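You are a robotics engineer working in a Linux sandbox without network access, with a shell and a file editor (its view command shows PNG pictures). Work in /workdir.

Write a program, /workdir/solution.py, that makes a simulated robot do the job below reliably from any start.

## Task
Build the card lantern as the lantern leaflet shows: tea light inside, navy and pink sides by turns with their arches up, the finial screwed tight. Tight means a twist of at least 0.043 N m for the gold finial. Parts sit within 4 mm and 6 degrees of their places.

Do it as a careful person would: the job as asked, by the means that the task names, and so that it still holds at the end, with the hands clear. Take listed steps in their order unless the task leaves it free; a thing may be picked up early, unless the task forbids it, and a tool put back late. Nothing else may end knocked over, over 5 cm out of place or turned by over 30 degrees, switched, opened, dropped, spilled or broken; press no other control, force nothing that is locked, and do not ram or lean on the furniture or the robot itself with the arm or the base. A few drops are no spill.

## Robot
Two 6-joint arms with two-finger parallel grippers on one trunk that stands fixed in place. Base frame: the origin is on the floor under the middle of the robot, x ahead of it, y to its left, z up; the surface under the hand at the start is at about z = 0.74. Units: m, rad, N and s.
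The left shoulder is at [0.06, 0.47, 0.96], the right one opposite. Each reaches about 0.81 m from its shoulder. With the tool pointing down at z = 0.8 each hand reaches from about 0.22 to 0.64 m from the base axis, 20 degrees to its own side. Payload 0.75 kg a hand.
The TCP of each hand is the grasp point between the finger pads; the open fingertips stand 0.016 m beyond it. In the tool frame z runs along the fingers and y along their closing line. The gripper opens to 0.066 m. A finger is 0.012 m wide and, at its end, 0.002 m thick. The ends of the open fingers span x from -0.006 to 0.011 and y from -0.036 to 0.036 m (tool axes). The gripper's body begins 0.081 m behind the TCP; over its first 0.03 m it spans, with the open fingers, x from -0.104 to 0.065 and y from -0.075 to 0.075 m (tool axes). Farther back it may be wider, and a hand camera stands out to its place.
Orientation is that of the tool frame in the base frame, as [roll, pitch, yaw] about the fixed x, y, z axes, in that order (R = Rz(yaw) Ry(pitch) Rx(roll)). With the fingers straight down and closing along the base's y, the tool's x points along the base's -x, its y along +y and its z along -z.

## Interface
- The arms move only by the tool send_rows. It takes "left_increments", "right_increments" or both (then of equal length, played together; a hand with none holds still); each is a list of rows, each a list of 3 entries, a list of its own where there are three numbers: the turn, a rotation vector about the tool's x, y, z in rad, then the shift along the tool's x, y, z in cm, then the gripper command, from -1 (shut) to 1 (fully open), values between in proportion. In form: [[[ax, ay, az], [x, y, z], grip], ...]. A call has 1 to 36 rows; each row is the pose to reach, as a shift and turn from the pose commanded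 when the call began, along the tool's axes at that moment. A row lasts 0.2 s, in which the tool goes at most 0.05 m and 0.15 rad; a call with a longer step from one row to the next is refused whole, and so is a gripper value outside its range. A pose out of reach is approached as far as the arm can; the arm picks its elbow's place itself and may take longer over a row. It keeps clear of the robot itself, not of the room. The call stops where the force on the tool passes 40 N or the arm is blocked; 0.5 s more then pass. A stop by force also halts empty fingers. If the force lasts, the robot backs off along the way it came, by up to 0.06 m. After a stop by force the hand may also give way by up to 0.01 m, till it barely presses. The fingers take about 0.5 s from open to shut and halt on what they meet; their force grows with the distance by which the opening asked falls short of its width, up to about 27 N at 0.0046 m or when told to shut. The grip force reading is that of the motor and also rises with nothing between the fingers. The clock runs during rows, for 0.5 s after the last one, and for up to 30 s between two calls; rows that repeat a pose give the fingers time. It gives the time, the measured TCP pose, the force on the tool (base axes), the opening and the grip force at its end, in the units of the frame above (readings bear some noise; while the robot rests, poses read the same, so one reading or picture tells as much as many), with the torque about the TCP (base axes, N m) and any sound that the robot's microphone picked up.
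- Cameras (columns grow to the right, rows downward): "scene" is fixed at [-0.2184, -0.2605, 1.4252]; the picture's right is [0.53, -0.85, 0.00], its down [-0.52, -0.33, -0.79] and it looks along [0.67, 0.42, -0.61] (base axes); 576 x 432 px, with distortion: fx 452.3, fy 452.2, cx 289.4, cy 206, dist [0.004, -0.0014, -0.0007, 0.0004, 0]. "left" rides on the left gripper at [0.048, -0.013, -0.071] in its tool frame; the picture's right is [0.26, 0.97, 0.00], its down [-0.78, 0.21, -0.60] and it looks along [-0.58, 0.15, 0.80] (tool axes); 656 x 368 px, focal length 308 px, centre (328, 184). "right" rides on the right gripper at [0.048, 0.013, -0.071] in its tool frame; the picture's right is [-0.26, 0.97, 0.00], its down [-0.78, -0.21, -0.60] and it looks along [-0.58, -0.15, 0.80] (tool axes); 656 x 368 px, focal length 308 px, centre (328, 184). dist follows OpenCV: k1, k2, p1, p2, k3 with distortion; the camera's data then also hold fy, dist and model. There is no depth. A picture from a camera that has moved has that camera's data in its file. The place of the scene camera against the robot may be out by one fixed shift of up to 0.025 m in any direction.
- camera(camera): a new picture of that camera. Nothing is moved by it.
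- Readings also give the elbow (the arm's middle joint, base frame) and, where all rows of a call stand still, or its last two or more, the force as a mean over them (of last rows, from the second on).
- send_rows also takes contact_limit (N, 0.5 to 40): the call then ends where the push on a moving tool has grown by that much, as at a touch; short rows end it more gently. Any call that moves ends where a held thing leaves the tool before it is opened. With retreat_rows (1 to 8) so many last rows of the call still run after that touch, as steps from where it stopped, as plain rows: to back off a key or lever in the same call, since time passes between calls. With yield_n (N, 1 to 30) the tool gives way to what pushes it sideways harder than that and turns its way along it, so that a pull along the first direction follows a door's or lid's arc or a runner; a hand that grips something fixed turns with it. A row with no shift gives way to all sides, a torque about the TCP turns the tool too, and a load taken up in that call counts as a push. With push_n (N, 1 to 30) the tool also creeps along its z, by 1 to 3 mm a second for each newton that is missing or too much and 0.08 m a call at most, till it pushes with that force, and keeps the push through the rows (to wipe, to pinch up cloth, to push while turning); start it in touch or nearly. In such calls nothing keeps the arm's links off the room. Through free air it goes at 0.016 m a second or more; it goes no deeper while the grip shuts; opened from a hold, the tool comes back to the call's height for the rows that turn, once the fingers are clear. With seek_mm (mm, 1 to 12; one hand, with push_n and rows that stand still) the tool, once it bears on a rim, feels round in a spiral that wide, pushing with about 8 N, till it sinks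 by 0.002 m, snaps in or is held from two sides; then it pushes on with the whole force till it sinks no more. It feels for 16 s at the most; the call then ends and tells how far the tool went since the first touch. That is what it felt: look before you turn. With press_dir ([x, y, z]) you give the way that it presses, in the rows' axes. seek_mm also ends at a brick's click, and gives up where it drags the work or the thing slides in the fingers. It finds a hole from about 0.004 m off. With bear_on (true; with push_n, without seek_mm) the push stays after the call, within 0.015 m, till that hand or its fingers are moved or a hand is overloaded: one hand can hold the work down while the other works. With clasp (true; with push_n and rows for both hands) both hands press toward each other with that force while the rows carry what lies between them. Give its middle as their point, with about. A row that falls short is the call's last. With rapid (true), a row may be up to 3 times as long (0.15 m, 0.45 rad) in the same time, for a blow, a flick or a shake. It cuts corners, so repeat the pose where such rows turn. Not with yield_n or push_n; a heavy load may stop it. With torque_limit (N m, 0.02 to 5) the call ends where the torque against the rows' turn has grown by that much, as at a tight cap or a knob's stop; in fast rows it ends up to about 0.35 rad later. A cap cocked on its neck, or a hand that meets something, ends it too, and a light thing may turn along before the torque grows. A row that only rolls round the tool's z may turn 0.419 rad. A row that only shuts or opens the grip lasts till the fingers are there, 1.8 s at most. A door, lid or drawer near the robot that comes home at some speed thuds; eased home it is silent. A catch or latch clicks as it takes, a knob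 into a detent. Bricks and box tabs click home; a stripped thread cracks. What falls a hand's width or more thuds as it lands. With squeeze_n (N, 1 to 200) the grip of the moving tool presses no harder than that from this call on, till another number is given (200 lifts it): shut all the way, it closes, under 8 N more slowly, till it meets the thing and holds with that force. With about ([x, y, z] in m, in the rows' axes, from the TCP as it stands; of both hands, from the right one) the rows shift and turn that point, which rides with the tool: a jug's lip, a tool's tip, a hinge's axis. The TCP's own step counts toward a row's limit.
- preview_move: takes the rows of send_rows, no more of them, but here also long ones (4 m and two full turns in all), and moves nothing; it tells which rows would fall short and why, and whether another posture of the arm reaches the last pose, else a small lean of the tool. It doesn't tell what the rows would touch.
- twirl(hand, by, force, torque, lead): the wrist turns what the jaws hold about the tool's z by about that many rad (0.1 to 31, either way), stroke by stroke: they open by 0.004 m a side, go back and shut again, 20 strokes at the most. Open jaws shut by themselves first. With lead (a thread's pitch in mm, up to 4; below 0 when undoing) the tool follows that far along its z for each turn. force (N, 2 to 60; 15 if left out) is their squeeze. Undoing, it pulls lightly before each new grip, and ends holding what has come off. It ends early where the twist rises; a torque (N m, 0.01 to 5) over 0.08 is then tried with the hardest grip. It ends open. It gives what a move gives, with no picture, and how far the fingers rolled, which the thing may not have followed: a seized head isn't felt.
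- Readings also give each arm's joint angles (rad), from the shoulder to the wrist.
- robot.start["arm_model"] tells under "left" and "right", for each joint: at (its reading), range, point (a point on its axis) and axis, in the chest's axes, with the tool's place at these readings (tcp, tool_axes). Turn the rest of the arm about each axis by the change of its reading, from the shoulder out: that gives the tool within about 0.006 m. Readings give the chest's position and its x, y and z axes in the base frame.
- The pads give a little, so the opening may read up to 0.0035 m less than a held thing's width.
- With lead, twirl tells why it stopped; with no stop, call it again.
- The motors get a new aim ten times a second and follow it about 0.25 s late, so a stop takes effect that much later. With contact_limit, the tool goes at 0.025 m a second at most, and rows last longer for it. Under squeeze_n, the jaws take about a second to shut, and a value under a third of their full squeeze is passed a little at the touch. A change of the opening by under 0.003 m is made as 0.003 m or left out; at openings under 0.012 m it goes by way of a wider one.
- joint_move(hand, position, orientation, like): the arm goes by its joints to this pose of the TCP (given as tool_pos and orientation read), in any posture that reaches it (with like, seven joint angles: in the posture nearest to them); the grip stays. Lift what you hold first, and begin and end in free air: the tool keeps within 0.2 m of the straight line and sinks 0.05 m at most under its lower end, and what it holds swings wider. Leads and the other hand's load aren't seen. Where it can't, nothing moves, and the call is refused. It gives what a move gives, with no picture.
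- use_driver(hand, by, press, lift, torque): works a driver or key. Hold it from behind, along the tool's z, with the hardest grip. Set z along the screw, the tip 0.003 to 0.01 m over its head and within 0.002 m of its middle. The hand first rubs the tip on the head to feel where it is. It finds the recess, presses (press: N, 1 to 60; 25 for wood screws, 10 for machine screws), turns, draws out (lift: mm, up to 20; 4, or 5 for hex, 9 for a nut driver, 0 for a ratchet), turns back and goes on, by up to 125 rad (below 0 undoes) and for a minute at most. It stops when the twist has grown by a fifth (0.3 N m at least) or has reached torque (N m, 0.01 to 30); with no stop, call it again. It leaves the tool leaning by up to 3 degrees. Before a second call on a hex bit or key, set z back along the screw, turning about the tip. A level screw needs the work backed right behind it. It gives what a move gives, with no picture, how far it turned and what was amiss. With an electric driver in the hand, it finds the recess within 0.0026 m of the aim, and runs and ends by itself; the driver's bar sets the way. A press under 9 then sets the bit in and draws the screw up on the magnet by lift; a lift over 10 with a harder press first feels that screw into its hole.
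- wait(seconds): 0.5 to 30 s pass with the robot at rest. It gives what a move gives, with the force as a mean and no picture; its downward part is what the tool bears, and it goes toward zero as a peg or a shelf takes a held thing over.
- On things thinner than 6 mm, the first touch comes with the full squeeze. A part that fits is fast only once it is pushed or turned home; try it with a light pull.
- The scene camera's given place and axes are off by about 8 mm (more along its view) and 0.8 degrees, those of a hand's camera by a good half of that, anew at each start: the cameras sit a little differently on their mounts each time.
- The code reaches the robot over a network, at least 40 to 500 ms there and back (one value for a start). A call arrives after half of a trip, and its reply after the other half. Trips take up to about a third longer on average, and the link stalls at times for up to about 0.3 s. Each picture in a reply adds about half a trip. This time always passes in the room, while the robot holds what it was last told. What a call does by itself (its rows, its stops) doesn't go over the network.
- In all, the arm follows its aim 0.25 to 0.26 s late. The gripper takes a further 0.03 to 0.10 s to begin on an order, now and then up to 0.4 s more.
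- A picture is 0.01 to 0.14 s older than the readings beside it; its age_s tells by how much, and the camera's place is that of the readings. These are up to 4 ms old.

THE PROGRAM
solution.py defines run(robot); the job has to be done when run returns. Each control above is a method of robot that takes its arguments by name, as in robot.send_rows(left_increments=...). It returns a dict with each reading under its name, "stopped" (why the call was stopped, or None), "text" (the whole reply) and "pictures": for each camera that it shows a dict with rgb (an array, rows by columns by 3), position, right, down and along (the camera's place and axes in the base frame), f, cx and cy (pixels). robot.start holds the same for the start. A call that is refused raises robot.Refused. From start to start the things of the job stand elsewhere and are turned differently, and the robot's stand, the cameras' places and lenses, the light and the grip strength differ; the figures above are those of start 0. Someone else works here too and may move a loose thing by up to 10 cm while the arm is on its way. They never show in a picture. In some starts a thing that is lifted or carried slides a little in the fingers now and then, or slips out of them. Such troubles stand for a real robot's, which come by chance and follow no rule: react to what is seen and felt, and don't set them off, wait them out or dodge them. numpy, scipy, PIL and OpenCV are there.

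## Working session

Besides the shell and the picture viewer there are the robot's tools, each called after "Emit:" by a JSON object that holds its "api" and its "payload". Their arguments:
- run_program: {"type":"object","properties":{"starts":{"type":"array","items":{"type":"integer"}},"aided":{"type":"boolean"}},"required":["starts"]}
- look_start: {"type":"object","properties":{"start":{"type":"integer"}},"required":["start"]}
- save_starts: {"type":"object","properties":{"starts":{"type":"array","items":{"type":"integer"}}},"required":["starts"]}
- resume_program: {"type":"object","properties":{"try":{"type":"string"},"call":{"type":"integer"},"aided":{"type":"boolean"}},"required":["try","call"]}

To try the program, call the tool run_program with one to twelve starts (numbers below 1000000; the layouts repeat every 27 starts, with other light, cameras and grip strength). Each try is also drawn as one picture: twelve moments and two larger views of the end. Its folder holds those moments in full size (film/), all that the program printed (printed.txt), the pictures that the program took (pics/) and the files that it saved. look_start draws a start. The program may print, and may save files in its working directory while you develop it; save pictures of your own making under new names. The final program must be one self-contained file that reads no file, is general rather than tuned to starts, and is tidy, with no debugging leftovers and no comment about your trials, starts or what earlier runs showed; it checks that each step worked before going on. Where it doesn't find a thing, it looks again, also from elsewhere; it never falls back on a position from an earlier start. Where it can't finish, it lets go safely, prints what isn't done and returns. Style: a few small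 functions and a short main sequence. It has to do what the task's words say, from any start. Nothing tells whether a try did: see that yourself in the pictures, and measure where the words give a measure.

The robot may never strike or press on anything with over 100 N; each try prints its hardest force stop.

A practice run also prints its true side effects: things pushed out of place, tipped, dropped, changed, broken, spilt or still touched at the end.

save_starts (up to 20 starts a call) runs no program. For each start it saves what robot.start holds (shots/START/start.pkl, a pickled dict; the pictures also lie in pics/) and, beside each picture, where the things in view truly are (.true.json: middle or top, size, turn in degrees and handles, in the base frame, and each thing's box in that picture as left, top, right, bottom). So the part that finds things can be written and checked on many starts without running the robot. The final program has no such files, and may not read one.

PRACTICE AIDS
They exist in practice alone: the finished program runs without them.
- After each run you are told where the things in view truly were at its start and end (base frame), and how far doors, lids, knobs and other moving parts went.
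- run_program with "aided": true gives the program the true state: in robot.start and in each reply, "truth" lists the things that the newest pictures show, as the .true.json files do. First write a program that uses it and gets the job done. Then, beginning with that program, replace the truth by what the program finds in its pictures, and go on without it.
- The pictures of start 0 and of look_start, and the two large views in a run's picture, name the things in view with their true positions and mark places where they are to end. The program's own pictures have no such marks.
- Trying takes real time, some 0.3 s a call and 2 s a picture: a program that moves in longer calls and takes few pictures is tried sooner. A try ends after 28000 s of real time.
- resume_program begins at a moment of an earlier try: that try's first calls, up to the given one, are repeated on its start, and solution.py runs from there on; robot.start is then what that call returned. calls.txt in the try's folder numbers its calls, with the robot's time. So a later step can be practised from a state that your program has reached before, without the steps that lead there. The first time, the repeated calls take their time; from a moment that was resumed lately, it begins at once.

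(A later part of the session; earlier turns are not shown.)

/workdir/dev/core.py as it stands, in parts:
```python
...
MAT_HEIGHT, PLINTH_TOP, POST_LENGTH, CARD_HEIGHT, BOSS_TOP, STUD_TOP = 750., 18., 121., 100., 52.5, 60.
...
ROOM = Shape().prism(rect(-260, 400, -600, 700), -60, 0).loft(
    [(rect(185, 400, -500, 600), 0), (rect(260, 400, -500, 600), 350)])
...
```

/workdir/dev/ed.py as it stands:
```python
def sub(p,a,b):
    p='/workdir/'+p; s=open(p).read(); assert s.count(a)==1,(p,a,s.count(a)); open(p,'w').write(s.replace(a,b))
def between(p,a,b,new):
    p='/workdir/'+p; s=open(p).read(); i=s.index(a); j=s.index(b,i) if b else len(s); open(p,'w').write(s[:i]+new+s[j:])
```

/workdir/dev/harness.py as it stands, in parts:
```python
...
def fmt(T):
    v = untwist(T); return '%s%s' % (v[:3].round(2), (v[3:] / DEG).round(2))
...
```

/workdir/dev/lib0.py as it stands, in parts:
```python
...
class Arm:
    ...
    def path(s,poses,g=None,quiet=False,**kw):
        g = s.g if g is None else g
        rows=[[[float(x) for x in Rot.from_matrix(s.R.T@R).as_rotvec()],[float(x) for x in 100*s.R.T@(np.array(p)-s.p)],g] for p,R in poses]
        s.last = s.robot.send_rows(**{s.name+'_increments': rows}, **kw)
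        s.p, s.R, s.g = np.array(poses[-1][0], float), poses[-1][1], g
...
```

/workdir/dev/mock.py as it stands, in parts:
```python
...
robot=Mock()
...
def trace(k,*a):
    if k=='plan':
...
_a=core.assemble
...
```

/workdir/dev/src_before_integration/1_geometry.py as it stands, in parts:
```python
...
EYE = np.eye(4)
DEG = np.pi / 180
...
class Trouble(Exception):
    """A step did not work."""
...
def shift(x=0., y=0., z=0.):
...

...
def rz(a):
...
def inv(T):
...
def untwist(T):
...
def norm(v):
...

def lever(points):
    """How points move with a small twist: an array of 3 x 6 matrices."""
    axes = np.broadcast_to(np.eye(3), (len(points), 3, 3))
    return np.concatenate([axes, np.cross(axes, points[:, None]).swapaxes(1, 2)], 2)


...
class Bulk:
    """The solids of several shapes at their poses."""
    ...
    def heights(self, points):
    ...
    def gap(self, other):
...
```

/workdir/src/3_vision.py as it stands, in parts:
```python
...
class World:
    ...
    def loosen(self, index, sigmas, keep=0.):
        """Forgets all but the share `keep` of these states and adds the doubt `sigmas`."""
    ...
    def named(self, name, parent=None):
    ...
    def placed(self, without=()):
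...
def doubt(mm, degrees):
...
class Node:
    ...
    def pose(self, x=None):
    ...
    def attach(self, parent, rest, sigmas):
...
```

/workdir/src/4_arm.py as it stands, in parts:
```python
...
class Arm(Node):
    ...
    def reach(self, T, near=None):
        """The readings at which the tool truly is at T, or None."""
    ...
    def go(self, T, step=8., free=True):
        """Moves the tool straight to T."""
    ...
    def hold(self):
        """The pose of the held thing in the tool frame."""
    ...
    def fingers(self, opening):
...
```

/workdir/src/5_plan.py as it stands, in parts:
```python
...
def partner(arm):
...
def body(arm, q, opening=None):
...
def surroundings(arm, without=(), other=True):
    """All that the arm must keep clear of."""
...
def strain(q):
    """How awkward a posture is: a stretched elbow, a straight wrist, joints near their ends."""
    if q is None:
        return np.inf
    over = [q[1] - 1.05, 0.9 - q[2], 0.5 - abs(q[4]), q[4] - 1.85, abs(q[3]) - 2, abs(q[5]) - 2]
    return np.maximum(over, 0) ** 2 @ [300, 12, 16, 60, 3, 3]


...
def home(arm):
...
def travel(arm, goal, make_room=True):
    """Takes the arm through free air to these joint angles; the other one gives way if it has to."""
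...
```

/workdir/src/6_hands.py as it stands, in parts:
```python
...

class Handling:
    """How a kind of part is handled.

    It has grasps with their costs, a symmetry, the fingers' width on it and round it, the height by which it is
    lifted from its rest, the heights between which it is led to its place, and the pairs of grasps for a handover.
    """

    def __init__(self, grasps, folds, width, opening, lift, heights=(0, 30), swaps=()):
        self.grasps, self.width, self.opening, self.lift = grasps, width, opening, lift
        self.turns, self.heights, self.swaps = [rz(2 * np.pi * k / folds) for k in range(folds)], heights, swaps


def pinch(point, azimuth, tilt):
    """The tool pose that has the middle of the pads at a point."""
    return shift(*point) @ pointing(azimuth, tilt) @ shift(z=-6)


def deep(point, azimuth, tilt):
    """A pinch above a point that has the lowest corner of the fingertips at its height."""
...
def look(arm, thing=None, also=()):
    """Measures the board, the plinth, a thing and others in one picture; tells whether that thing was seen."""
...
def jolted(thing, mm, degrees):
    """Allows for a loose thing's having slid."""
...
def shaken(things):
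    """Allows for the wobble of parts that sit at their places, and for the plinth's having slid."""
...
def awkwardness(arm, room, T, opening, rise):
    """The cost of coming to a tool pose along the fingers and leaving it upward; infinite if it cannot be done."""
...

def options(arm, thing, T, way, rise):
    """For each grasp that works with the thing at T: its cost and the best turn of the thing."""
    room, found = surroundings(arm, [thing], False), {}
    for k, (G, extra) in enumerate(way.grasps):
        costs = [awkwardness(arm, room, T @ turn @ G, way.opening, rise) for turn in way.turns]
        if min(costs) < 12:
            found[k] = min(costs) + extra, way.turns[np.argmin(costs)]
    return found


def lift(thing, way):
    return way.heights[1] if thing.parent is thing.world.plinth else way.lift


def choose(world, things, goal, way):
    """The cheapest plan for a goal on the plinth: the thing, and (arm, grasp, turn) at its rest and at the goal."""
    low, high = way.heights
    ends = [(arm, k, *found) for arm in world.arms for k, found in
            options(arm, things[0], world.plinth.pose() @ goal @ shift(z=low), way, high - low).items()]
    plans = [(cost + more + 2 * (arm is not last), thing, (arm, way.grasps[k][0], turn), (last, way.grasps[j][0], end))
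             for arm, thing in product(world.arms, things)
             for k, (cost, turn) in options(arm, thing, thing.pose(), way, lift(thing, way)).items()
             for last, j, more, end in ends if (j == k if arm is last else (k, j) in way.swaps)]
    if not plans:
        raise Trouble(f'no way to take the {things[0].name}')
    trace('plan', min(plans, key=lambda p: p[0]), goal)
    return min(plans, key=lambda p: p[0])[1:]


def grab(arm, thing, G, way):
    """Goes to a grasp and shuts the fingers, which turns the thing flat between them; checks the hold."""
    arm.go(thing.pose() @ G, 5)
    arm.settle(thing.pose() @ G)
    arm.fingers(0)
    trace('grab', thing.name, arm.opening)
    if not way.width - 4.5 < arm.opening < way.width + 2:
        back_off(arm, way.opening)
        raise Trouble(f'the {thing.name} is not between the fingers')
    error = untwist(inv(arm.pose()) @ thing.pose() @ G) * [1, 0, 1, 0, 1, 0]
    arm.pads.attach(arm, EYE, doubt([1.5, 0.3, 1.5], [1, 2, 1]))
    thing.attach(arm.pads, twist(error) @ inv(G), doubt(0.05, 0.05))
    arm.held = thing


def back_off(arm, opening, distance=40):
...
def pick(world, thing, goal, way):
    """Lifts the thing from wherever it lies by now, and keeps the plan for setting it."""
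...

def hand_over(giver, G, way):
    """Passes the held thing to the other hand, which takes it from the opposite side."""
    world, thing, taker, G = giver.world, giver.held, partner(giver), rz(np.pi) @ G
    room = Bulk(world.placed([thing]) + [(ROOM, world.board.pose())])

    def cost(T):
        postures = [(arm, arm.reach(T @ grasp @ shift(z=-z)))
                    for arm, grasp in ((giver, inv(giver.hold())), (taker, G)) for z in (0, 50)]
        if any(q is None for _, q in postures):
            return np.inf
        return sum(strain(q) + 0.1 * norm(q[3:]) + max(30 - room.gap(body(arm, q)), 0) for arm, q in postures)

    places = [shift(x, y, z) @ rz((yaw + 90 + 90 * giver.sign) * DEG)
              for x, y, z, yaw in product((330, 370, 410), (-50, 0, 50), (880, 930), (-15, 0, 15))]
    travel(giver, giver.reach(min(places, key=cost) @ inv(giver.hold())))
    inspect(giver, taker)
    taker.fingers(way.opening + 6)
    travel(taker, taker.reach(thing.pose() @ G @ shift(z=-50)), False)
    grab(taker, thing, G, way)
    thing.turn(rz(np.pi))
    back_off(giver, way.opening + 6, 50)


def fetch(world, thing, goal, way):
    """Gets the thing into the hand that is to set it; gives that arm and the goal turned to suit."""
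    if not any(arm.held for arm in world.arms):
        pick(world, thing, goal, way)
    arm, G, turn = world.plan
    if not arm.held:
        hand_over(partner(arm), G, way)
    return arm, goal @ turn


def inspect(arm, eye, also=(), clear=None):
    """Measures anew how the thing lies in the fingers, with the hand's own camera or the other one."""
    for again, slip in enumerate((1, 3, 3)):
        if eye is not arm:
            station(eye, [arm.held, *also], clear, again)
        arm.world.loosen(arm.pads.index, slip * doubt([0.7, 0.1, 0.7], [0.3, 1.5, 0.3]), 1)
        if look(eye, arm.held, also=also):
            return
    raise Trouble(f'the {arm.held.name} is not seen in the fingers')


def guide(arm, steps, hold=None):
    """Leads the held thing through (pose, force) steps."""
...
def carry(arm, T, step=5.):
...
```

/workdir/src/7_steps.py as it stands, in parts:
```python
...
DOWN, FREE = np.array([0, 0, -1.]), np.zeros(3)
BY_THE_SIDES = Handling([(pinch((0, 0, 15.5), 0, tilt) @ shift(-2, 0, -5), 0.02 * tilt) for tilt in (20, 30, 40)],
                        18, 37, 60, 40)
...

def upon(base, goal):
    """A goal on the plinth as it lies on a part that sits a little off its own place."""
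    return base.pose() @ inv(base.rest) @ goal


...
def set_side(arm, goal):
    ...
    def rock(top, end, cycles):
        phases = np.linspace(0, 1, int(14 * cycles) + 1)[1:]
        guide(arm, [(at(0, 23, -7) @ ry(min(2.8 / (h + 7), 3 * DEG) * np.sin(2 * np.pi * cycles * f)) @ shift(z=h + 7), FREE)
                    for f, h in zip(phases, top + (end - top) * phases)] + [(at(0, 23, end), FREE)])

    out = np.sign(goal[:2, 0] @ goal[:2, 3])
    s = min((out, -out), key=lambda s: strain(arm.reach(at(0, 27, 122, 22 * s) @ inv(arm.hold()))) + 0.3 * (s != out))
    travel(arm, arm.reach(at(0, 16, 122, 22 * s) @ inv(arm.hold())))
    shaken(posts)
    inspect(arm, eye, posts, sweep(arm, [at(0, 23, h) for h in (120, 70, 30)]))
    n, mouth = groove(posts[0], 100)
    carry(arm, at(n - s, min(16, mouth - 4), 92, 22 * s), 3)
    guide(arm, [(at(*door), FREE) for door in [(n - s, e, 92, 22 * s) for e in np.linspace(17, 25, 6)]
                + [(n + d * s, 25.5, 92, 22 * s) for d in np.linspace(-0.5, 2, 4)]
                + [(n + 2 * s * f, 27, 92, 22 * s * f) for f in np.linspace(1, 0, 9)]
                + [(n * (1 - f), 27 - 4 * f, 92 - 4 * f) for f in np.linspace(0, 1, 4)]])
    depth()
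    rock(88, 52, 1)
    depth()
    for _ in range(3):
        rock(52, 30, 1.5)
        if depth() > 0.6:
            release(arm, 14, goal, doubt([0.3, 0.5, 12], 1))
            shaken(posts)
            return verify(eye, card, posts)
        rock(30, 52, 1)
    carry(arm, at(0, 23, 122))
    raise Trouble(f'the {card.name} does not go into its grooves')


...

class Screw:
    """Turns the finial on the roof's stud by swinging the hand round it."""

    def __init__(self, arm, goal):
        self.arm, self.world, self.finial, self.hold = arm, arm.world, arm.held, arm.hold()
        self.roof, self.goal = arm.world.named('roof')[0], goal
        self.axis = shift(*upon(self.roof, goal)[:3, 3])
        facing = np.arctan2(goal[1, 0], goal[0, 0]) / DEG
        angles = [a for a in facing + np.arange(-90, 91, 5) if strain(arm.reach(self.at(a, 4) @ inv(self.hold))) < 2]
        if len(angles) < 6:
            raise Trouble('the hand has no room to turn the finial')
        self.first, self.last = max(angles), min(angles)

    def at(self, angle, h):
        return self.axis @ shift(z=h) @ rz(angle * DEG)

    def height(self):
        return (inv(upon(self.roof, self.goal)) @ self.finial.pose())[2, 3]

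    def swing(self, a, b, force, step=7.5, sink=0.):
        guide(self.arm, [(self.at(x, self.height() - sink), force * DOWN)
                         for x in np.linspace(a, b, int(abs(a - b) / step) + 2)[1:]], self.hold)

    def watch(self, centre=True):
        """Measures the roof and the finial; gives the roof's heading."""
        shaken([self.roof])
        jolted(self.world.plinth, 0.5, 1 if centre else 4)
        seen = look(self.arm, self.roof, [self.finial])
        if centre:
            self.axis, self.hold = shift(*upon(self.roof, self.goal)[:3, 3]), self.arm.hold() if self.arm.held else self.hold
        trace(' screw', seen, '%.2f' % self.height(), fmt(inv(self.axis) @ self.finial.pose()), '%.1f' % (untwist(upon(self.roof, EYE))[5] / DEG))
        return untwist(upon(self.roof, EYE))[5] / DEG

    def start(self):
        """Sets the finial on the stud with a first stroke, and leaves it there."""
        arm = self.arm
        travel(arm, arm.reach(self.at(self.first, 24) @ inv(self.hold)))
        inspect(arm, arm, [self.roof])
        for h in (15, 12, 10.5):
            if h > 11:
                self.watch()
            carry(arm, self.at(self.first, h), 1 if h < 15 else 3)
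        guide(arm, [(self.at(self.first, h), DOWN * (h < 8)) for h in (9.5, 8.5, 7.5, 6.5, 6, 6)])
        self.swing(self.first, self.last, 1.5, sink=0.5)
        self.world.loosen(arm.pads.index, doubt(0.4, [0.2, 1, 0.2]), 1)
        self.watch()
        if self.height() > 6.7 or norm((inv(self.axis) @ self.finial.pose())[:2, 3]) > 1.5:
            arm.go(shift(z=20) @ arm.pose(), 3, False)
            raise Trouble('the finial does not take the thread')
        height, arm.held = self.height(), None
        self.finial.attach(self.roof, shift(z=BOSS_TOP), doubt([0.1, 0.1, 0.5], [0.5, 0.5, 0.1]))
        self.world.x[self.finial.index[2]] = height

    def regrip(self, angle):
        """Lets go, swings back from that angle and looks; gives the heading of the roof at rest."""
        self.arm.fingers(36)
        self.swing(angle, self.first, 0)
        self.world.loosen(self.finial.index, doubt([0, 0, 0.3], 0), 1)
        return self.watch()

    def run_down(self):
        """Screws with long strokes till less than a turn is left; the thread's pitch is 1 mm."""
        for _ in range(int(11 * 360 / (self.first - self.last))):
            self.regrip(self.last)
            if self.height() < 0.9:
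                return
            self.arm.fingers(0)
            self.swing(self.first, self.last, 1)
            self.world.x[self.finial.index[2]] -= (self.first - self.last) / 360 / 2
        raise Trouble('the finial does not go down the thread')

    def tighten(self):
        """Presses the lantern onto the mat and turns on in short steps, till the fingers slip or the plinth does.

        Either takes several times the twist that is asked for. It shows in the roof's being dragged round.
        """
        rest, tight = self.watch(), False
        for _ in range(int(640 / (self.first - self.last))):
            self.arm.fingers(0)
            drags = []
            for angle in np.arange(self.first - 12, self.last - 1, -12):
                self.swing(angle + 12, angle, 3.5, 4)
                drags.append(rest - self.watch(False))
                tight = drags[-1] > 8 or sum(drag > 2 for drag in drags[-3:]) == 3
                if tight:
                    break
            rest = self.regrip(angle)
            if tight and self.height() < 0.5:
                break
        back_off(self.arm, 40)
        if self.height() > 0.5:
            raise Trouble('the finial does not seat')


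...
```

```bash
cd /workdir && cat mk.py dev/harness.py dev/mock.py dev/ed.py dev/ld.py dev/zo.py dev/jp.py dev/lg.sh
```

```text
import sys,glob
src=''.join(open(f).read() for f in sorted(glob.glob('/workdir/src/[0-9]*.py')))
open('/workdir/dev/core.py','w').write(src+'\ndef trace(*a): pass\n')
if len(sys.argv)>1:
    if sys.argv[1]=='final':
        import re
        open('/workdir/solution.py','w').write(re.sub(r'(?m)^ *trace\(.*\n','',src).rstrip()+'\n')
    else:
        open('/workdir/solution.py','w').write(src+'\n'+''.join(open(f).read() for f in ['/workdir/dev/harness.py']+sys.argv[1:]))
# ---- development harness
import pickle, time, os, glob, sys
np.set_printoptions(precision=2, suppress=True, linewidth=170)
DEV = type('D', (), dict(n=0, t=0., pics=[], world=None, verbose=True, calls=0, last=None, spent={}))
T0 = time.time()
def P(*a): print('[%d %.0fs]' % (DEV.calls, DEV.t), *a, flush=True)
def fmt(T):
    v = untwist(T); return '%s%s' % (v[:3].round(2), (v[3:] / DEG).round(2))
class Spy:
    def __init__(s, robot): s._r = robot; s.start = robot.start; s.Refused = robot.Refused
    def __getattr__(s, name):
        f = getattr(s._r, name)
        def g(**kw):
            DEV.calls += 1
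            t = time.time(); r = f(**kw); DEV.spent[name] = DEV.spent.get(name, 0) + time.time() - t; DEV.t = r.get('time', DEV.t); DEV.last = {**(DEV.last or {}), **r}
            return r
        return g
    def __reduce__(s): return (dict, ())
def overlay(pic):
    im = pic.drawn if hasattr(pic, 'drawn') else cv2.resize(pic.rgb.astype('uint8')[:, :, ::-1], None, fx=2, fy=2, interpolation=cv2.INTER_CUBIC)
    back = inv(pic.camera.pose())
    for t in pic.done[-1:]:
        for p in pic.lens.visible(t.shape, back @ t.pose(), pic.others(t), 5.)[2]:
            cv2.circle(im, (int(round(2 * p[0] + 0.5)), int(round(2 * p[1] + 0.5))), 1, (0, 0, 255), -1)
    return im
def flush_pic():
    if DEV.pics:
        pic, name = DEV.pics.pop()
        im = pic.drawn
        cv2.imwrite(name, im[::-1, ::-1] if im.shape[1] == 1312 else im, [cv2.IMWRITE_JPEG_QUALITY, 88])
_measure = Picture.measure
def measure(pic, thing, *a, **k):
    if not hasattr(pic, 'done'):
        flush_pic(); pic.done = []; DEV.n += 1; pic.tag = 'v%04d' % DEV.calls; DEV.pics.append((pic, pic.tag + '.jpg'))
        pickle.dump((pic.world, pic.camera, cv2.imencode('.png', pic.rgb.astype('uint8'))[1], pic.lens), open(pic.tag + '.pkl', 'wb'))
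    ok = _measure(pic, thing, *a, **k)
    pic.done.append(thing); pic.drawn = overlay(pic)
    return ok
Picture.measure = measure
def trace(kind, *a):
    if kind == 'fit':
        pic, thing, share, T, S, fit = a
        if fit and share > 0:
            d = untwist(inv(T) @ fit[0])
            P('  fit', getattr(pic.camera.parent, 'side', 'scene')[0], getattr(thing, 'name', 'tips'), '%.2f m%.0f' % (share, d @ np.linalg.solve(S + 1e-12 * np.eye(6), d)), fmt(inv(T) @ fit[0]))
    elif kind == 'reply':
        arm, r = a
        odd = [k for k in r if not k.startswith(('left_', 'right_', 'chest')) and k not in ('stopped', 'text', 'time', 'pictures', 'truth') and 'joints allow' not in k]
        if r.get('stopped') or odd: P('  reply', arm.side, r.get('stopped'), {k: r[k] for k in odd}, arm.opening, r[arm.side + '_grip_force'], r[arm.side + '_contact_force'])
    elif kind == 'route': pass
    elif kind == 'plan':
        c, thing, (a1, G1, t1), (a2, G2, t2) = a[0]
        d = lambda T: 'az %.0f tilt %.0f' % (np.arctan2(T[1, 2], T[0, 2]) / DEG, np.arccos(-T[2, 2]) / DEG)
        P('PLAN %.1f' % c, thing.name, a1.side, G1[:3, 3].round(), d(thing.pose() @ t1 @ G1), '->', a2.side, G2[:3, 3].round(), d(a[1] @ t2 @ G2))
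    elif kind == 'spread': P('  spread', a[0].name, '%.2f' % a[1])
    else: P(kind, *a)
def checkpoint(obj, name):
    pickle.dump((obj, DEV.calls), open('cp_%s_%.2f.pkl' % (name.replace(' ', ''), DEV.t), 'wb')); P('CHECKPOINT', name, 'wall %.0f cpu %.0f' % (time.time() - T0, time.process_time()), {k: round(v) for k, v in DEV.spent.items()})
SHAPES = {k: v for k, v in list(globals().items()) if isinstance(v, Shape)}
def shape_named(n): return globals()[n]
Shape.__reduce__ = lambda s: (shape_named, (next(k for k, v in SHAPES.items() if v is s),))
def restore(robot):
    t = robot.start['time']
    def dist(f):
        if abs(float(f[:-4].split('_')[-1]) - t) > 1.5: return 9
        try: w = pickle.load(open(f, 'rb'))[0]
        except Exception: return 9
        return round(sum(np.abs(a.q - np.array(robot.start[a.side + '_joint angles'])[[0, 1, 3, 4, 5, 6]] * a.mirror()).max() for a in w.arms), 3) + abs(float(f[:-4].split('_')[-1]) - t) / 100
    f = min(sorted(glob.glob('/workdir/runs/*/cp_*.pkl'), reverse=True), key=dist)
    w, DEV.calls = pickle.load(open(f, 'rb')); DEV.t = t; P('restored', f, dist(f))
    for a in w.arms: a.robot = robot; a.read(robot.start)
    return w
_assemble, _survey, _run, _fetch = assemble, survey, run, fetch
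def assemble(world, name, *a):
    _assemble(world, name, *a); world.done += 1; checkpoint(world, name)
def fetch(world, *a):
    r = _fetch(world, *a); checkpoint(world, 'held'); return r
def survey(world):
    _survey(world); sd = np.sqrt(np.diag(world.P)); world.done = 0
    for a in world.arms: P('off', world.x[a.offset] / DEG, sd[a.offset] / DEG, 'mount', world.x[a.camera.index] / doubt(1, 1), sd[a.camera.index][:3])
    P('board', fmt(world.board.pose())); checkpoint(world, 'survey')
def run(robot):
    robot = Spy(robot)
    try:
        if robot.start['time'] == 0: return _run(robot)
        w = restore(robot)
        for step in STEPS[w.done:][:globals().get('ONLY', 99)]: assemble(w, *step)
        if w.done == len(STEPS): clear_hands(w)
    finally: flush_pic(); P('END')
_me = type(sys)('lantern'); _me.__dict__.update(globals()); sys.modules['lantern'] = _me
for _k, _v in list(globals().items()):
    if (isinstance(_v, type) or _k == 'shape_named') and _v.__module__ == __name__: _v.__module__ = 'lantern'
"kinematic mock: python mock.py START"
from ld import *
import core,json,os
S=int(sys.argv[1]); V=len(sys.argv)>2
d=pickle.load(open(f'/workdir/shots/{S}/start.pkl','rb'))
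t={}
for c in('scene','left','right'):
    for x in json.load(open(f'/workdir/shots/{S}/pics/000_{c}.true.json'))['things']: t[x['name']]=x
y0=1000*t['crown ring']['centre'][1]-205
class Mock:
    class Refused(Exception): pass
    def __init__(s):
        s.start=d; s.r=dict(d); s.t=0; s.n=0; s.pics=0
    def arm(s,side): return next(a for a in s.w.arms if a.side==side)
    def reply(s,side,T,grip=None):
        a=s.arm(side); q=a.chain.solve(T,a.q); assert q is not None; sag=a.chain.sag(q); q=q+sag-np.array([2.5,8+340*abs(sag[1]),6,3,2.5,3])/1000*a.way*(grip is not None); T=a.chain.tool(q); r=s.r=dict(s.r); s.n+=1
        r[side+'_tool_pos']=T[:3,3]/1000; r[side+'_orientation']=Rotation.from_matrix(T[:3,:3]).as_euler('xyz'); r[side+'_joint angles']=np.insert(q*a.mirror(),2,0)
        if grip is not None: r[side+'_opening']=(grip+1)*.033 if grip>-1 else (s.way.width-1)/1000
        r['stopped']=None; return r
    def send_rows(s,**k):
        (key,rows),=k.items(); side=key.split('_')[0]; a=s.arm(side); s.t+=.2*len(rows)+.8
        return s.reply(side,a.command@twist(np.r_[np.array(rows[-1][1])*10,rows[-1][0]]),rows[-1][2])
    def joint_move(s,hand,**k): s.t+=1; return s.reply(hand,s.arm(hand).command)
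robot=Mock()
class Pic:
    def __init__(s,camera,data): s.camera=camera; s.world=robot.w=camera.world; robot.pics+=1; robot.t+=.4; s.lens=Lens(308,(328,184),(656,368))
    def locate(s): return shift(502,y0,750)
    def fingertips(s): pass
    others=Picture.others
    def measure(s,thing,least=.5):
        T=inv(s.camera.pose())@thing.pose(); n=len(s.lens.visible(thing.shape,T,s.others(thing))[0])
        if n<12: return False
        w=s.world
        if thing.name=='finial' and thing.parent.__dict__.get('name')=='roof': w.x[thing.index[2]]=max(w.x[thing.index[2]]-.14*(robot.n>getattr(robot,'ln',0)+2),0); robot.ln=robot.n
        w.fuse(s.camera,thing,T,information(s.lens,T,thing.shape,s.others(thing)),np.zeros(6)); return True
    def shows(s,thing): return [NAVY if s.world.things.index(thing)%2==0 else PINK]
    def spot(s,thing):
        k={'roof':'lantern roof','tea light':'battery tea light','finial':'gold finial'}[thing.name]; x=t.get(k,dict(centre=[.39,y0/1000+(.04 if k[0]=='b' else -.04)],yaw=0)); c=x['centre']
        thing.attach(s.world.board,shift(1000*c[0]-502,1000*c[1]-y0)@rz((x['yaw']-30)*DEG),doubt(2,2))
        p=apply(inv(s.camera.pose())@thing.pose(),thing.shape.core); u=s.lens.project(p); vis=((u>0)&(u<[656,368])).all(1)&~s.others(thing).hides(p,np.zeros(3))
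        if vis.mean()>.6: return True
        thing.parent=None; return False
core.Picture=Pic; core.Arm.picture=lambda a:Pic(a.camera,None); core.fmt=fmt
last=[None]
def trace(k,*a):
    if k=='plan':
        c,thing,(a1,G1,t1),(a2,G2,t2)=a[0]
        dd=lambda T:'az %.0f tilt %.0f'%(np.arctan2(T[1,2],T[0,2])/DEG,np.arccos(-T[2,2])/DEG)
        m='PLAN %.1f %s%d %s %s %s -> %s %s'%(c,thing.name,thing.world.things.index(thing),a1.side,G1[:3,3].round(),dd(thing.pose()@t1@G1),a2.side,dd(a[1]@t2@G2))
        if m!=last[0]: print('%4.0f'%robot.t,m)
        last[0]=m
    elif V and k not in('reply','route'): print(k,*a)
core.trace=trace
_a=core.assemble
def assemble(world,name,goal,way,setter):
    robot.way=way
    if name=='tea light': print('unseen',[x.name for x in world.things[1:] if not x.parent])
    _a(world,name,goal,way,setter)
core.assemble=assemble
_s=core.Screw.start
def start(s): print('stroke',s.first,s.last); _s(s)
core.Screw.start=start
t0=time.time(); core.run(robot); print('start',S,'y0',y0,'robot time %.0f calls %d pics %d cpu %.0f'%(robot.t,robot.n,robot.pics,time.time()-t0))
def sub(p,a,b):
    p='/workdir/'+p; s=open(p).read(); assert s.count(a)==1,(p,a,s.count(a)); open(p,'w').write(s.replace(a,b))
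def between(p,a,b,new):
    p='/workdir/'+p; s=open(p).read(); i=s.index(a); j=s.index(b,i) if b else len(s); open(p,'w').write(s[:i]+new+s[j:])
import sys,pickle,glob,time; sys.path.insert(0,'/workdir/dev')
import core; sys.modules['lantern']=core
from core import *
core.shape_named=lambda n:getattr(core,n)
np.set_printoptions(precision=2,suppress=True,linewidth=170)
def fmt(T):
    v = untwist(T); return '%s%s' % (v[:3].round(2), (v[3:] / DEG).round(2))
def cp(pat): return pickle.load(open(sorted(glob.glob('/workdir/runs/'+pat))[-1],'rb'))[0]
def pic(pat):
    w,cam,rgb,lens=pickle.load(open(sorted(glob.glob('/workdir/runs/'+pat))[-1],'rb'))
    if rgb.ndim<3: rgb=cv2.imdecode(rgb,1)
    return Picture(cam,dict(rgb=rgb,f=lens.focal,cx=lens.centre[0]+.5,cy=lens.centre[1]+.5))
from ld import *
def refresh(w):
    for th in w.things: th.shape = globals()[{'tea': 'TEA_LIGHT'}.get(th.name, th.name.rstrip('012345').upper())]
def named(w,s): return [t for t in w.things if t.name.startswith(s)]
def zoom(p,t,size=600,gain=1.3,pad=12):
    back=inv(p.camera.pose()); px=p.lens.visible(t.shape,back@t.pose(),p.others(t),3.)[2]
    c=(px.min(0)+px.max(0))/2; r=(px.max(0)-px.min(0)).max()/2+pad; k=size/2/r
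    M=np.array([[-k,0,size/2+k*c[0]],[0,-k,size/2+k*c[1]]])
    im=np.ascontiguousarray(cv2.warpAffine(np.clip(p.rgb*gain,0,255),M,(size,size),flags=cv2.INTER_CUBIC).clip(0,255).astype('uint8')[:,:,::-1])
    for q in px@M[:,:2].T+M[:,2]: cv2.circle(im,(int(round(q[0])),int(round(q[1]))),1,(0,0,255),-1)
    return im
def sheet(ims,cols):
    while len(ims)%cols: ims.append(0*ims[0])
    cv2.imwrite('/workdir/dev/a.png',np.vstack([np.hstack(ims[i:i+cols]) for i in range(0,len(ims),cols)]))
import sys,cv2,glob,numpy as np
run=glob.glob('/workdir/runs/%s*'%sys.argv[1])[0]; sc=float(sys.argv[2]); cols=int(sys.argv[3]); ims=[]
for a in sys.argv[4:]:
    v=[int(x) for x in a.split(',')]; im=cv2.imread(run+'/v%04d.jpg'%v[0])
    if len(v)>1: im=im[v[2]:v[2]+v[4],v[1]:v[1]+v[3]]
    im=cv2.resize(im,None,fx=sc,fy=sc,interpolation=cv2.INTER_AREA if sc<1 else cv2.INTER_CUBIC); cv2.putText(im,str(v[0]),(5,20),0,.6,(0,255,255),2); ims.append(im)
h,w=max(i.shape[0] for i in ims),max(i.shape[1] for i in ims)
ims=[np.pad(i,((0,h-i.shape[0]),(0,w-i.shape[1]),(0,0))) for i in ims]
while len(ims)%cols: ims.append(np.zeros_like(ims[0]))
cv2.imwrite('/workdir/dev/a.png',np.vstack([np.hstack(ims[i:i+cols]) for i in range(0,len(ims),cols)]))
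#!/bin/bash
d=$(ls -d /workdir/runs/* | tail -1); grep -v "${2:-fit . board}" $d/printed.txt | sed 's/  */ /g' | head -${1:-100}
```

```bash
cd /workdir && cat > /tmp/e1.py <<'EOF'
import sys; sys.path.insert(0,'/workdir/dev')
from ed import *
sub('src/1_geometry.py','''def lever(points):''','''def heading(v):
    return np.arctan2(v[1], v[0]) / DEG


def lever(points):''')
sub('src/5_plan.py','''    over = [q[1] - 1.05, 0.9 - q[2], 0.5 - abs(q[4]), q[4] - 1.85, abs(q[3]) - 2, abs(q[5]) - 2]
    return np.maximum(over, 0) ** 2 @ [300, 12, 16, 60, 3, 3]''','''    over = [q[1] - 1.05, 0.9 - q[2], 0.7 - q[2], 0.5 - abs(q[4]), q[4] - 1.85, abs(q[3]) - 2, abs(q[5]) - 2]
    return np.maximum(over, 0) ** 2 @ [300, 12, 100, 16, 60, 3, 3]''')
between('src/6_hands.py','def options(','def grab(','''def lift(thing, way):
    return way.lift if thing.parent is thing.world.board else way.heights[1]


def choose(world, things, goal, way):
    """The cheapest plan for a goal on the plinth: the thing, and (arm, grasp, turn) at its rest and at the goal."""
    rooms = {(arm, thing): surroundings(arm, [thing], False) for arm, thing in product(world.arms, things)}
    (low, high), least, plan = way.heights, 30, None

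    def turned(arm, thing, T, G, rise):
        costs = [awkwardness(arm, rooms[arm, thing], T @ turn @ G, way.opening, rise) for turn in way.turns]
        return min(costs), (arm, G, way.turns[np.argmin(costs)])

    for (extra, G, H), arm in product(way.pairs, world.arms):
        if extra < least:
            last = arm if G is H else partner(arm)
            more, end = turned(last, things[0], world.plinth.pose() @ goal @ shift(z=low), H, high - low)
            for thing in things if extra + more < least else ():
                cost, start = turned(arm, thing, thing.pose(), G, lift(thing, way))
                if extra + more + cost < least:
                    least, plan = extra + more + cost, (thing, start, end)
    if plan is None:
        raise Trouble(f'there is no way to take the {things[0].name}')
    trace('plan', (least, *plan), goal)
    return plan


''')
between('src/6_hands.py','class Handling:','def pinch(','''class Handling:
    """How a kind of part is handled.

    It has grasps and pairs of grasps for a handover, with their costs; a symmetry; the fingers' width on it and round
    it; the height by which it is lifted from its rest, and the heights between which it is led to its place.
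    """

    def __init__(self, grasps, folds, width, opening, lift, heights=(0, 30), swaps=()):
        self.pairs = sorted([*[(cost, G, G) for cost, G in grasps], *swaps], key=lambda pair: pair[0])
        self.turns = [rz(2 * np.pi * k / folds) for k in range(folds)]
        self.width, self.opening, self.lift, self.heights = width, opening, lift, heights


''')
between('src/6_hands.py','def hand_over(','def fetch(','''def hand_over(giver, G, way):
    """Passes the held thing to the other hand, which takes it from the opposite side."""
    world, thing, taker, given = giver.world, giver.held, partner(giver), inv(giver.hold())
    turn = min(way.turns, key=lambda R: (R @ G)[:, 2] @ given[:, 2])
    room = Bulk(world.placed([thing]) + [(ROOM, world.board.pose())])

    def cost(T):
        postures = [(arm, arm.reach(T @ grasp @ shift(z=-z)))
                    for arm, grasp in ((giver, given), (taker, turn @ G)) for z in (0, 50)]
        if any(q is None for _, q in postures):
            return np.inf
        return sum(strain(q) + 0.1 * norm(q[3:]) + max(30 - room.gap(body(arm, q)), 0) for arm, q in postures)

    places = [shift(x, y, z) @ rz((yaw - 90 * giver.sign - heading(given[:, 2])) * DEG)
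              for x, y, z, yaw in product((330, 370, 410), (-50, 0, 50), (880, 930), (-15, 0, 15))]
    travel(giver, giver.reach(min(places, key=cost) @ given))
    inspect(giver, taker)
    taker.fingers(way.opening + 6)
    travel(taker, taker.reach(thing.pose() @ turn @ G @ shift(z=-50)), False)
    grab(taker, thing, turn @ G, way)
    thing.turn(turn)
    back_off(giver, way.opening + 6, 50)


''')
between('src/6_hands.py','def fetch(','def inspect(','''def fetch(world, thing, goal, way):
    """Gets the thing into the hand that is to set it; gives that arm and the goal turned to suit."""
    if thing.parent not in [*world.named('roof'), *(arm.pads for arm in world.arms)]:
        pick(world, thing, goal, way)
    arm, G, turn = world.plan
    if partner(arm).held:
        hand_over(partner(arm), G, way)
    return arm, goal @ turn


''')
between('src/7_steps.py','BY_THE_SIDES =','def upon(','''BY_THE_SIDES = Handling([(0.04 * tilt, pinch((0, 0, 15.5), 0, tilt) @ shift(-2, 0, -5)) for tilt in (20, 30, 40)],
                        18, 37, 60, 40)
BY_THE_SHAFT = Handling([(0.16 * (height - 38) + 0.02 * abs(tilt - 42), pinch((-1.5, 0, height), azimuth, tilt))
                         for azimuth, height, tilt in product((90, 270), (38, 46, 58), (28, 35, 42, 50, 58, 66))],
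                        3, 14, 26, 32,
                        swaps=[(4 + 0.02 * abs(tilt - 44), pinch((-1.5, 0, 100), azimuth, 50), pinch((-1.5, 0, 38), -azimuth, tilt))
                               for azimuth, tilt in product((90, 270), (42, 50, 58))])
BY_THE_TOP = Handling([(0.02 * tilt + 2 * (y < 0), pinch((0, y, 92), 90, tilt)) for y in (6, -15) for tilt in range(20, 71, 10)],
                      2, 2, 14, 25, (34, 120),
                      swaps=[(4 + 0.04 * abs(a - 50) + 0.04 * abs(b - 40), pinch((0, -15, 92), 90, a), pinch((0, -15, 92), 90, b))
                             for a, b in product(range(30, 71, 10), repeat=2) if a + b >= 90])
BY_THE_WALL = Handling([(0.02 * tilt, deep((44.15, -2 * np.sin(azimuth * DEG), -3), azimuth, tilt))
                        for azimuth in (90, 270) for tilt in (20, 30, 40, 50, 58, 66)], 6, 29.5, 42, 30)
BY_THE_BOSS = Handling([(0.02 * tilt, deep((0, -1, 39), 90, tilt)) for tilt in range(20, 71, 10)], 6, 25.8, 42, 30)
BY_THE_BARREL = Handling([(0.1 * abs(tilt - 40), deep((0, 0, 2.8), 0, tilt)) for tilt in (30, 40, 50, 60)],
                         18, 22, 40, 30, (6, 25))


''')
sub('src/7_steps.py',"for h in (120, 70, 30)]","for h in (120, 70, 32)]")
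sub('src/7_steps.py',"rock(52, 30, 1.5)","rock(52, 32, 1.5)")
sub('src/7_steps.py',"rock(30, 52, 1)","rock(32, 52, 1)")
between('src/7_steps.py','class Screw:',None,'''class Screw:
    """Turns the finial on the roof's stud by swinging the hand round it."""

    def __init__(self, arm, goal):
        self.arm, self.world, self.goal = arm, arm.world, goal
        self.roof, self.finial = self.world.named('roof')[0], self.world.named('finial')[0]
        self.axis, self.hold = shift(*upon(self.roof, goal)[:3, 3]), arm.hold() if arm.held else inv(self.world.plan[1])
        arc = {heading(goal[:, 0]): arm.reach(self.at(heading(goal[:, 0]), 0) @ inv(self.hold))}
        for _ in range(26):
            cost, angle, q = min(self.further(end + step, arc[end]) for end, step in ((min(arc), -5), (max(arc), 5)))
            if cost < 3:
                arc[angle] = q
        if len(arc) < 6:
            raise Trouble('the hand has no room to turn the finial')
        self.first, self.last, self.posture = max(arc), min(arc), arc[max(arc)]

    def further(self, angle, near):
        """The strain of swinging on from a posture to this angle, the angle, and the posture there."""
        low, high = [self.arm.reach(self.at(angle, h) @ inv(self.hold), near) for h in (0, 24)]
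        cost = max(strain(low), strain(high))
        return cost if cost < 3 and np.abs(low - near).max() < 0.3 else np.inf, angle, low

    def at(self, angle, h):
        return self.axis @ shift(z=h) @ rz(angle * DEG)

    def height(self):
        return (inv(upon(self.roof, self.goal)) @ self.finial.pose())[2, 3]

    def swing(self, a, b, force, step=7.5, sink=0.):
        guide(self.arm, [(self.at(x, self.height() - sink), force * DOWN)
                         for x in np.linspace(a, b, int(abs(a - b) / step) + 2)[1:]], self.hold)

    def watch(self, centre=True):
        """Measures the roof and the finial; gives the roof's heading."""
        shaken([self.roof])
        jolted(self.world.plinth, 0.5, 1 if centre else 4)
        seen = look(self.arm, self.roof, [self.finial])
        if centre:
            self.axis, self.hold = shift(*upon(self.roof, self.goal)[:3, 3]), self.arm.hold() if self.arm.held else self.hold
        trace(' screw', seen, '%.2f' % self.height(), fmt(inv(self.axis) @ self.finial.pose()), '%.1f' % (untwist(upon(self.roof, EYE))[5] / DEG))
        return heading(upon(self.roof, EYE)[:, 0])

    def start(self):
        """Sets the finial on the stud with a first stroke, and leaves it there."""
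        arm = self.arm
        travel(arm, arm.reach(self.at(self.first, 24) @ inv(self.hold), self.posture))
        inspect(arm, arm, [self.roof])
        for h in (15, 12, 10.5):
            if h > 11:
                self.watch()
            carry(arm, self.at(self.first, h), 1 if h < 15 else 3)
        guide(arm, [(self.at(self.first, h), DOWN * (h < 8)) for h in (9.5, 8.5, 7.5, 6.5, 6, 6)])
        self.swing(self.first, self.last, 1.5, sink=0.5)
        self.world.loosen(arm.pads.index, doubt(0.4, [0.2, 1, 0.2]), 1)
        self.watch()
        if self.height() > 6.7 or norm((inv(self.axis) @ self.finial.pose())[:2, 3]) > 1.5:
            arm.go(shift(z=20) @ arm.pose(), 3, False)
            raise Trouble('the finial does not take the thread')
        height, arm.held = self.height(), None
        self.finial.attach(self.roof, shift(z=BOSS_TOP), doubt([0.1, 0.1, 0.5], [0.5, 0.5, 0.1]))
        self.world.x[self.finial.index[2]] = height
        self.regrip(self.last)

    def rejoin(self):
        """Brings the open hand back round a finial that is on its thread."""
        self.arm.fingers(40)
        travel(self.arm, self.arm.reach(self.at(self.first, 30) @ inv(self.hold), self.posture))
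        self.watch()
        self.arm.go(self.at(self.first, self.height()) @ inv(self.hold), 3)

    def regrip(self, angle):
        """Lets go, swings back from that angle and looks; gives the heading of the roof at rest."""
        self.arm.fingers(36)
        self.swing(angle, self.first, 0)
        self.world.loosen(self.finial.index, doubt([0, 0, 0.3], 0), 1)
        return self.watch()

    def run_down(self):
        """Screws with long strokes till less than a turn is left; the thread's pitch is 1 mm."""
        stroke = (self.first - self.last) / 360
        for turns in np.arange(0, 11, stroke):
            if self.height() < 0.9:
                return
            if turns > 3 and self.height() > 5.5:
                self.finial.attach(self.world.plinth, inv(self.world.plinth.pose()) @ self.finial.pose(), doubt(0.5, 1))
                break
            self.arm.fingers(0)
            self.swing(self.first, self.last, 1)
            self.world.x[self.finial.index[2]] -= stroke
            self.regrip(self.last)
        back_off(self.arm, 40)
        raise Trouble('the finial does not go down the thread')

    def tighten(self):
        """Presses the lantern onto the mat and turns on in short steps, till the fingers slip or the plinth does.

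        Either takes several times the twist that is asked for. It shows in the roof's being dragged round.
        """
        rest, tight = self.watch(), False
        for _ in range(int(640 / (self.first - self.last))):
            self.arm.fingers(0)
            drags = []
            for angle in np.arange(self.first - 12, self.last - 1, -12):
                self.swing(angle + 12, angle, 3.5, 4)
                drags.append(rest - self.watch(False))
                tight = drags[-1] > 8 or sum(drag > 2 for drag in drags[-3:]) == 3
                if tight:
                    break
            rest = self.regrip(angle)
            if tight and self.height() < 0.5:
                break
        back_off(self.arm, 40)
        if self.height() > 0.5:
            raise Trouble('the finial does not seat')


def set_finial(arm, goal):
    travel(partner(arm), home(partner(arm)))
    screw = Screw(arm, goal)
    if arm.held:
        screw.start()
    else:
        screw.rejoin()
    screw.run_down()
    screw.tighten()
''')
sub('dev/mock.py',"w.x[thing.index[2]]=max(w.x[thing.index[2]]-.14*(robot.n>getattr(robot,'ln',0)+2),0); robot.ln=robot.n","w.x[thing.index[2]]=max(w.x[thing.index[2]],0)")
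EOF
python /tmp/e1.py && python mk.py && cd dev && (OMP_NUM_THREADS=1 python mock.py 13 > /tmp/m13.txt 2>&1 & OMP_NUM_THREADS=1 python mock.py 17 > /tmp/m17.txt 2>&1; wait; cat /tmp/m13.txt /tmp/m17.txt)
```

```text
unseen []
  64 PLAN 2.5 tea light16 right [-2.  0. 27.] az -40 tilt 20 -> right az 0 tilt 20
  96 PLAN 4.1 post4 left [ -2.  -5. 104.] az -90 tilt 50 -> right az -0 tilt 42
 164 PLAN 0.6 post2 right [-2. -5. 42.] az 30 tilt 50 -> right az -0 tilt 50
 209 PLAN 1.8 post3 left [-1.  5. 41.] az -30 tilt 58 -> left az -60 tilt 58
 251 PLAN 0.5 post7 left [-2. -4. 42.] az -90 tilt 42 -> left az -60 tilt 42
 288 PLAN 0.4 post6 left [-2. -3. 43.] az -90 tilt 35 -> left az -60 tilt 35
 323 PLAN 0.3 post5 left [-1.  3. 43.] az -30 tilt 35 -> left az -60 tilt 35
 353 PLAN 0.4 navy side8 right [-0.  4. 98.] az 86 tilt 20 -> right az 30 tilt 20
 397 PLAN 0.4 navy side10 right [-0.  4. 98.] az 86 tilt 20 -> right az 90 tilt 20
 450 PLAN 4.8 navy side12 right [ -0. -20.  96.] az 89 tilt 50 -> left az -30 tilt 50
 524 PLAN 0.8 pink side9 right [-0.  2. 97.] az 88 tilt 40 -> right az 90 tilt 40
 579 PLAN 0.4 pink side11 right [-0.  4. 98.] az 86 tilt 20 -> right az 30 tilt 20
 628 PLAN 0.4 pink side13 right [-0.  4. 98.] az 86 tilt 20 -> right az -30 tilt 20
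 674 PLAN 1.0 crown ring14 right [44. -5. 15.] az 30 tilt 30 -> right az 90 tilt 30
 716 PLAN 0.4 roof15 right [-0. -3. 57.] az -35 tilt 20 -> right az 90 tilt 20
 761 PLAN 2.5 finial17 right [-4.  0. 21.] az 78 tilt 40 -> right az -20 tilt 40
stroke 100.0 -29.999999999999993
Once more, since the right arm cannot reach its aim.
Once more, since the right arm cannot reach its aim.
Once more, since the right arm cannot reach its aim.
Once more, since the right arm cannot reach its aim.
Once more, since the right arm cannot reach its aim.
Once more, since the right arm cannot reach its aim.
Stopped, since the finial could not be set. Not done: finial.
start 13 y0 -90.0 robot time 996 calls 349 pics 131 cpu 75
unseen []
  63 PLAN 2.5 tea light16 left [-2.  0. 27.] az -120 tilt 20 -> left az 0 tilt 20
  94 PLAN 0.3 post2 left [-2. -3. 43.] az 30 tilt 35 -> left az -60 tilt 35
 128 PLAN 0.2 post3 left [-2. -4. 42.] az 30 tilt 42 -> left az -0 tilt 42
 164 PLAN 0.3 post4 left [-1.  5. 42.] az -30 tilt 50 -> left az -60 tilt 50
 203 PLAN 0.4 post5 left [-2. -3. 43.] az 30 tilt 28 -> left az -60 tilt 28
 237 PLAN 0.3 post7 left [-2. -5. 42.] az -90 tilt 50 -> left az -60 tilt 50
 274 PLAN 0.1 post6 left [-2. -4. 42.] az 30 tilt 42 -> left az -0 tilt 42
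 321 PLAN 1.3 navy side10 right [-0.  1. 95.] az 89 tilt 60 -> right az 30 tilt 60
 375 PLAN 3.9 navy side8 right [ -0. -20.  96.] az 89 tilt 50 -> right az 90 tilt 50
 426 PLAN 5.6 navy side12 right [ -0. -20.  96.] az 89 tilt 50 -> left az -30 tilt 40
 508 PLAN 4.4 pink side9 right [ -0. -20.  96.] az 89 tilt 50 -> left az -90 tilt 50
 593 PLAN 3.6 pink side13 right [ -0. -21.  94.] az 90 tilt 70 -> right az 30 tilt 70
 653 PLAN 5.7 pink side11 right [ -0. -20.  96.] az 89 tilt 50 -> left az -30 tilt 40
 737 PLAN 0.8 crown ring14 left [44. -4. 15.] az 30 tilt 20 -> left az -90 tilt 20
 774 PLAN 0.8 roof15 left [-0. -4. 57.] az -43 tilt 30 -> left az -90 tilt 30
 823 PLAN 2.5 finial17 left [-4.  0. 21.] az -10 tilt 40 -> left az 20 tilt 40
stroke 40.0 -90.0
Once more, since the left arm cannot reach its aim.
Once more, since the left arm cannot reach its aim.
Once more, since the left arm cannot reach its aim.
Once more, since the left arm cannot reach its aim.
Once more, since the left arm cannot reach its aim.
Once more, since the left arm cannot reach its aim.
Stopped, since the finial could not be set. Not done: finial.
start 17 y0 110.0 robot time 1066 calls 365 pics 136 cpu 96
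```

```bash
cd /workdir && cat > /tmp/e2.py <<'EOF'
import sys; sys.path.insert(0,'/workdir/dev')
from ed import *
sub('dev/mock.py',"t0=time.time(); core.run","""_r=core.recover
def recover(*a):
    import traceback; print(''.join(traceback.format_exc().splitlines(True)[-13:])); _r(*a)
core.recover=recover
t0=time.time(); core.run""")
sub('dev/mock.py',"    _a(world,name,goal,way,setter)\n","""    if os.environ.get('FROM') and not getattr(robot,'on',0) and name!=os.environ['FROM']:
        next(x for x in world.named(name) if x.parent is not world.plinth).attach(world.plinth,goal,doubt(.1,.1)); return
    robot.on=1
    _a(world,name,goal,way,setter)
""")
EOF
python /tmp/e2.py; cd dev; FROM=finial OMP_NUM_THREADS=1 python mock.py 13 v 2>&1 | head -70
```

```text
 colour navy side [0. 0. 0. 8. 0. 0. 0.]
 colour pink side [0. 0. 0. 0. 8. 0. 0.]
 colour navy side [0. 0. 0. 8. 0. 0. 0.]
 colour pink side [0. 0. 0. 0. 8. 0. 0.]
 colour navy side [0. 0. 0. 8. 0. 0. 0.]
 colour pink side [0. 0. 0. 0. 8. 0. 0.]
unseen []
  64 PLAN 2.5 finial17 right [-4.  0. 21.] az 78 tilt 40 -> right az 20 tilt 40
grab finial 21.0
stroke 105.0 -25.0
 screw True 24.01 [-0.   -0.02 24.01][ -0.01   0.   105.  ] 0.0
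 screw True 15.00 [-0.   -0.01 15.  ][ -0.   0. 105.] 0.0
 screw True -2.47 [-1.29 -0.07 -2.47][ -0.29   0.5  -25.06] 0.0
 screw True -2.41 [ 0.   -0.02 -2.41][0.09 0.01 0.  ] 0.0
 screw True -1.14 [ 0.01 -0.03 -1.14][1.14 0.03 0.03] 0.0
 screw True -0.36 [0.15 0.42 0.44][ 0.75 -0.05  0.13] 0.1
 screw True -0.10 [0.17 0.19 1.02][ 0.18 -0.06 -0.19] -0.2
 screw True -0.02 [0.19 0.08 1.19][ 0.19 -0.08 -0.3 ] -0.3
 screw True -0.00 [0.19 0.07 1.25][ 0.17 -0.07 -0.3 ] -0.3
Once more, since the right arm cannot reach its aim.
    screw.tighten()
    ~~~~~~~~~~~~~^^
  File "/workdir/dev/core.py", line 1500, in tighten
    self.swing(angle + 12, angle, 3.5, 4)
    ~~~~~~~~~~^^^^^^^^^^^^^^^^^^^^^^^^^^^
  File "/workdir/dev/core.py", line 1426, in swing
    guide(self.arm, [(self.at(x, self.height() - sink), force * DOWN)
    ~~~~~^^^^^^^^^^^^^^^^^^^^^^^^^^^^^^^^^^^^^^^^^^^^^^^^^^^^^^^^^^^^
                     for x in np.linspace(a, b, int(abs(a - b) / step) + 2)[1:]], self.hold)
                     ^^^^^^^^^^^^^^^^^^^^^^^^^^^^^^^^^^^^^^^^^^^^^^^^^^^^^^^^^^^^^^^^^^^^^^^
  File "/workdir/dev/core.py", line 1177, in guide
    raise Trouble(f'the {arm.side} arm cannot reach its aim')
core.Trouble: the right arm cannot reach its aim

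 screw True -0.00 [ 0.02  0.04 -0.  ][ 0.17 -0.06 -0.3 ] -0.3
 screw True -0.00 [ 0.02  0.04 -0.  ][ 0.16 -0.06 -0.3 ] -0.3
 screw True -0.00 [0.02 0.04 0.  ][ 0.16 -0.06 -0.3 ] -0.3
 screw True -0.00 [0.02 0.04 0.  ][ 0.16 -0.06 -0.3 ] -0.3
 screw True -0.00 [0.02 0.04 0.  ][ 0.16 -0.06 -0.3 ] -0.3
 screw True -0.00 [0.02 0.04 0.  ][ 0.16 -0.06 -0.3 ] -0.3
Once more, since the right arm cannot reach its aim.
    screw.tighten()
    ~~~~~~~~~~~~~^^
  File "/workdir/dev/core.py", line 1500, in tighten
    self.swing(angle + 12, angle, 3.5, 4)
    ~~~~~~~~~~^^^^^^^^^^^^^^^^^^^^^^^^^^^
  File "/workdir/dev/core.py", line 1426, in swing
    guide(self.arm, [(self.at(x, self.height() - sink), force * DOWN)
    ~~~~~^^^^^^^^^^^^^^^^^^^^^^^^^^^^^^^^^^^^^^^^^^^^^^^^^^^^^^^^^^^^
                     for x in np.linspace(a, b, int(abs(a - b) / step) + 2)[1:]], self.hold)
                     ^^^^^^^^^^^^^^^^^^^^^^^^^^^^^^^^^^^^^^^^^^^^^^^^^^^^^^^^^^^^^^^^^^^^^^^
  File "/workdir/dev/core.py", line 1177, in guide
    raise Trouble(f'the {arm.side} arm cannot reach its aim')
core.Trouble: the right arm cannot reach its aim

 screw True -0.00 [ 0.02  0.04 -0.  ][ 0.16 -0.06 -0.3 ] -0.3
 screw True -0.00 [ 0.02  0.04 -0.  ][ 0.16 -0.06 -0.3 ] -0.3
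 screw True -0.00 [ 0.02  0.04 -0.  ][ 0.16 -0.06 -0.3 ] -0.3
 screw True 0.00 [ 0.02  0.04 -0.  ][ 0.16 -0.06 -0.3 ] -0.3
 screw True 0.00 [ 0.02  0.04 -0.  ][ 0.16 -0.06 -0.3 ] -0.3
 screw True 0.00 [ 0.02  0.04 -0.  ][ 0.16 -0.06 -0.3 ] -0.3
Once more, since the right arm cannot reach its aim.
    screw.tighten()
    ~~~~~~~~~~~~~^^
  File "/workdir/dev/core.py", line 1500, in tighten
    self.swing(angle + 12, angle, 3.5, 4)
    ~~~~~~~~~~^^^^^^^^^^^^^^^^^^^^^^^^^^^
  File "/workdir/dev/core.py", line 1426, in swing
    guide(self.arm, [(self.at(x, self.height() - sink), force * DOWN)
    ~~~~~^^^^^^^^^^^^^^^^^^^^^^^^^^^^^^^^^^^^^^^^^^^^^^^^^^^^^^^^^^^^
```

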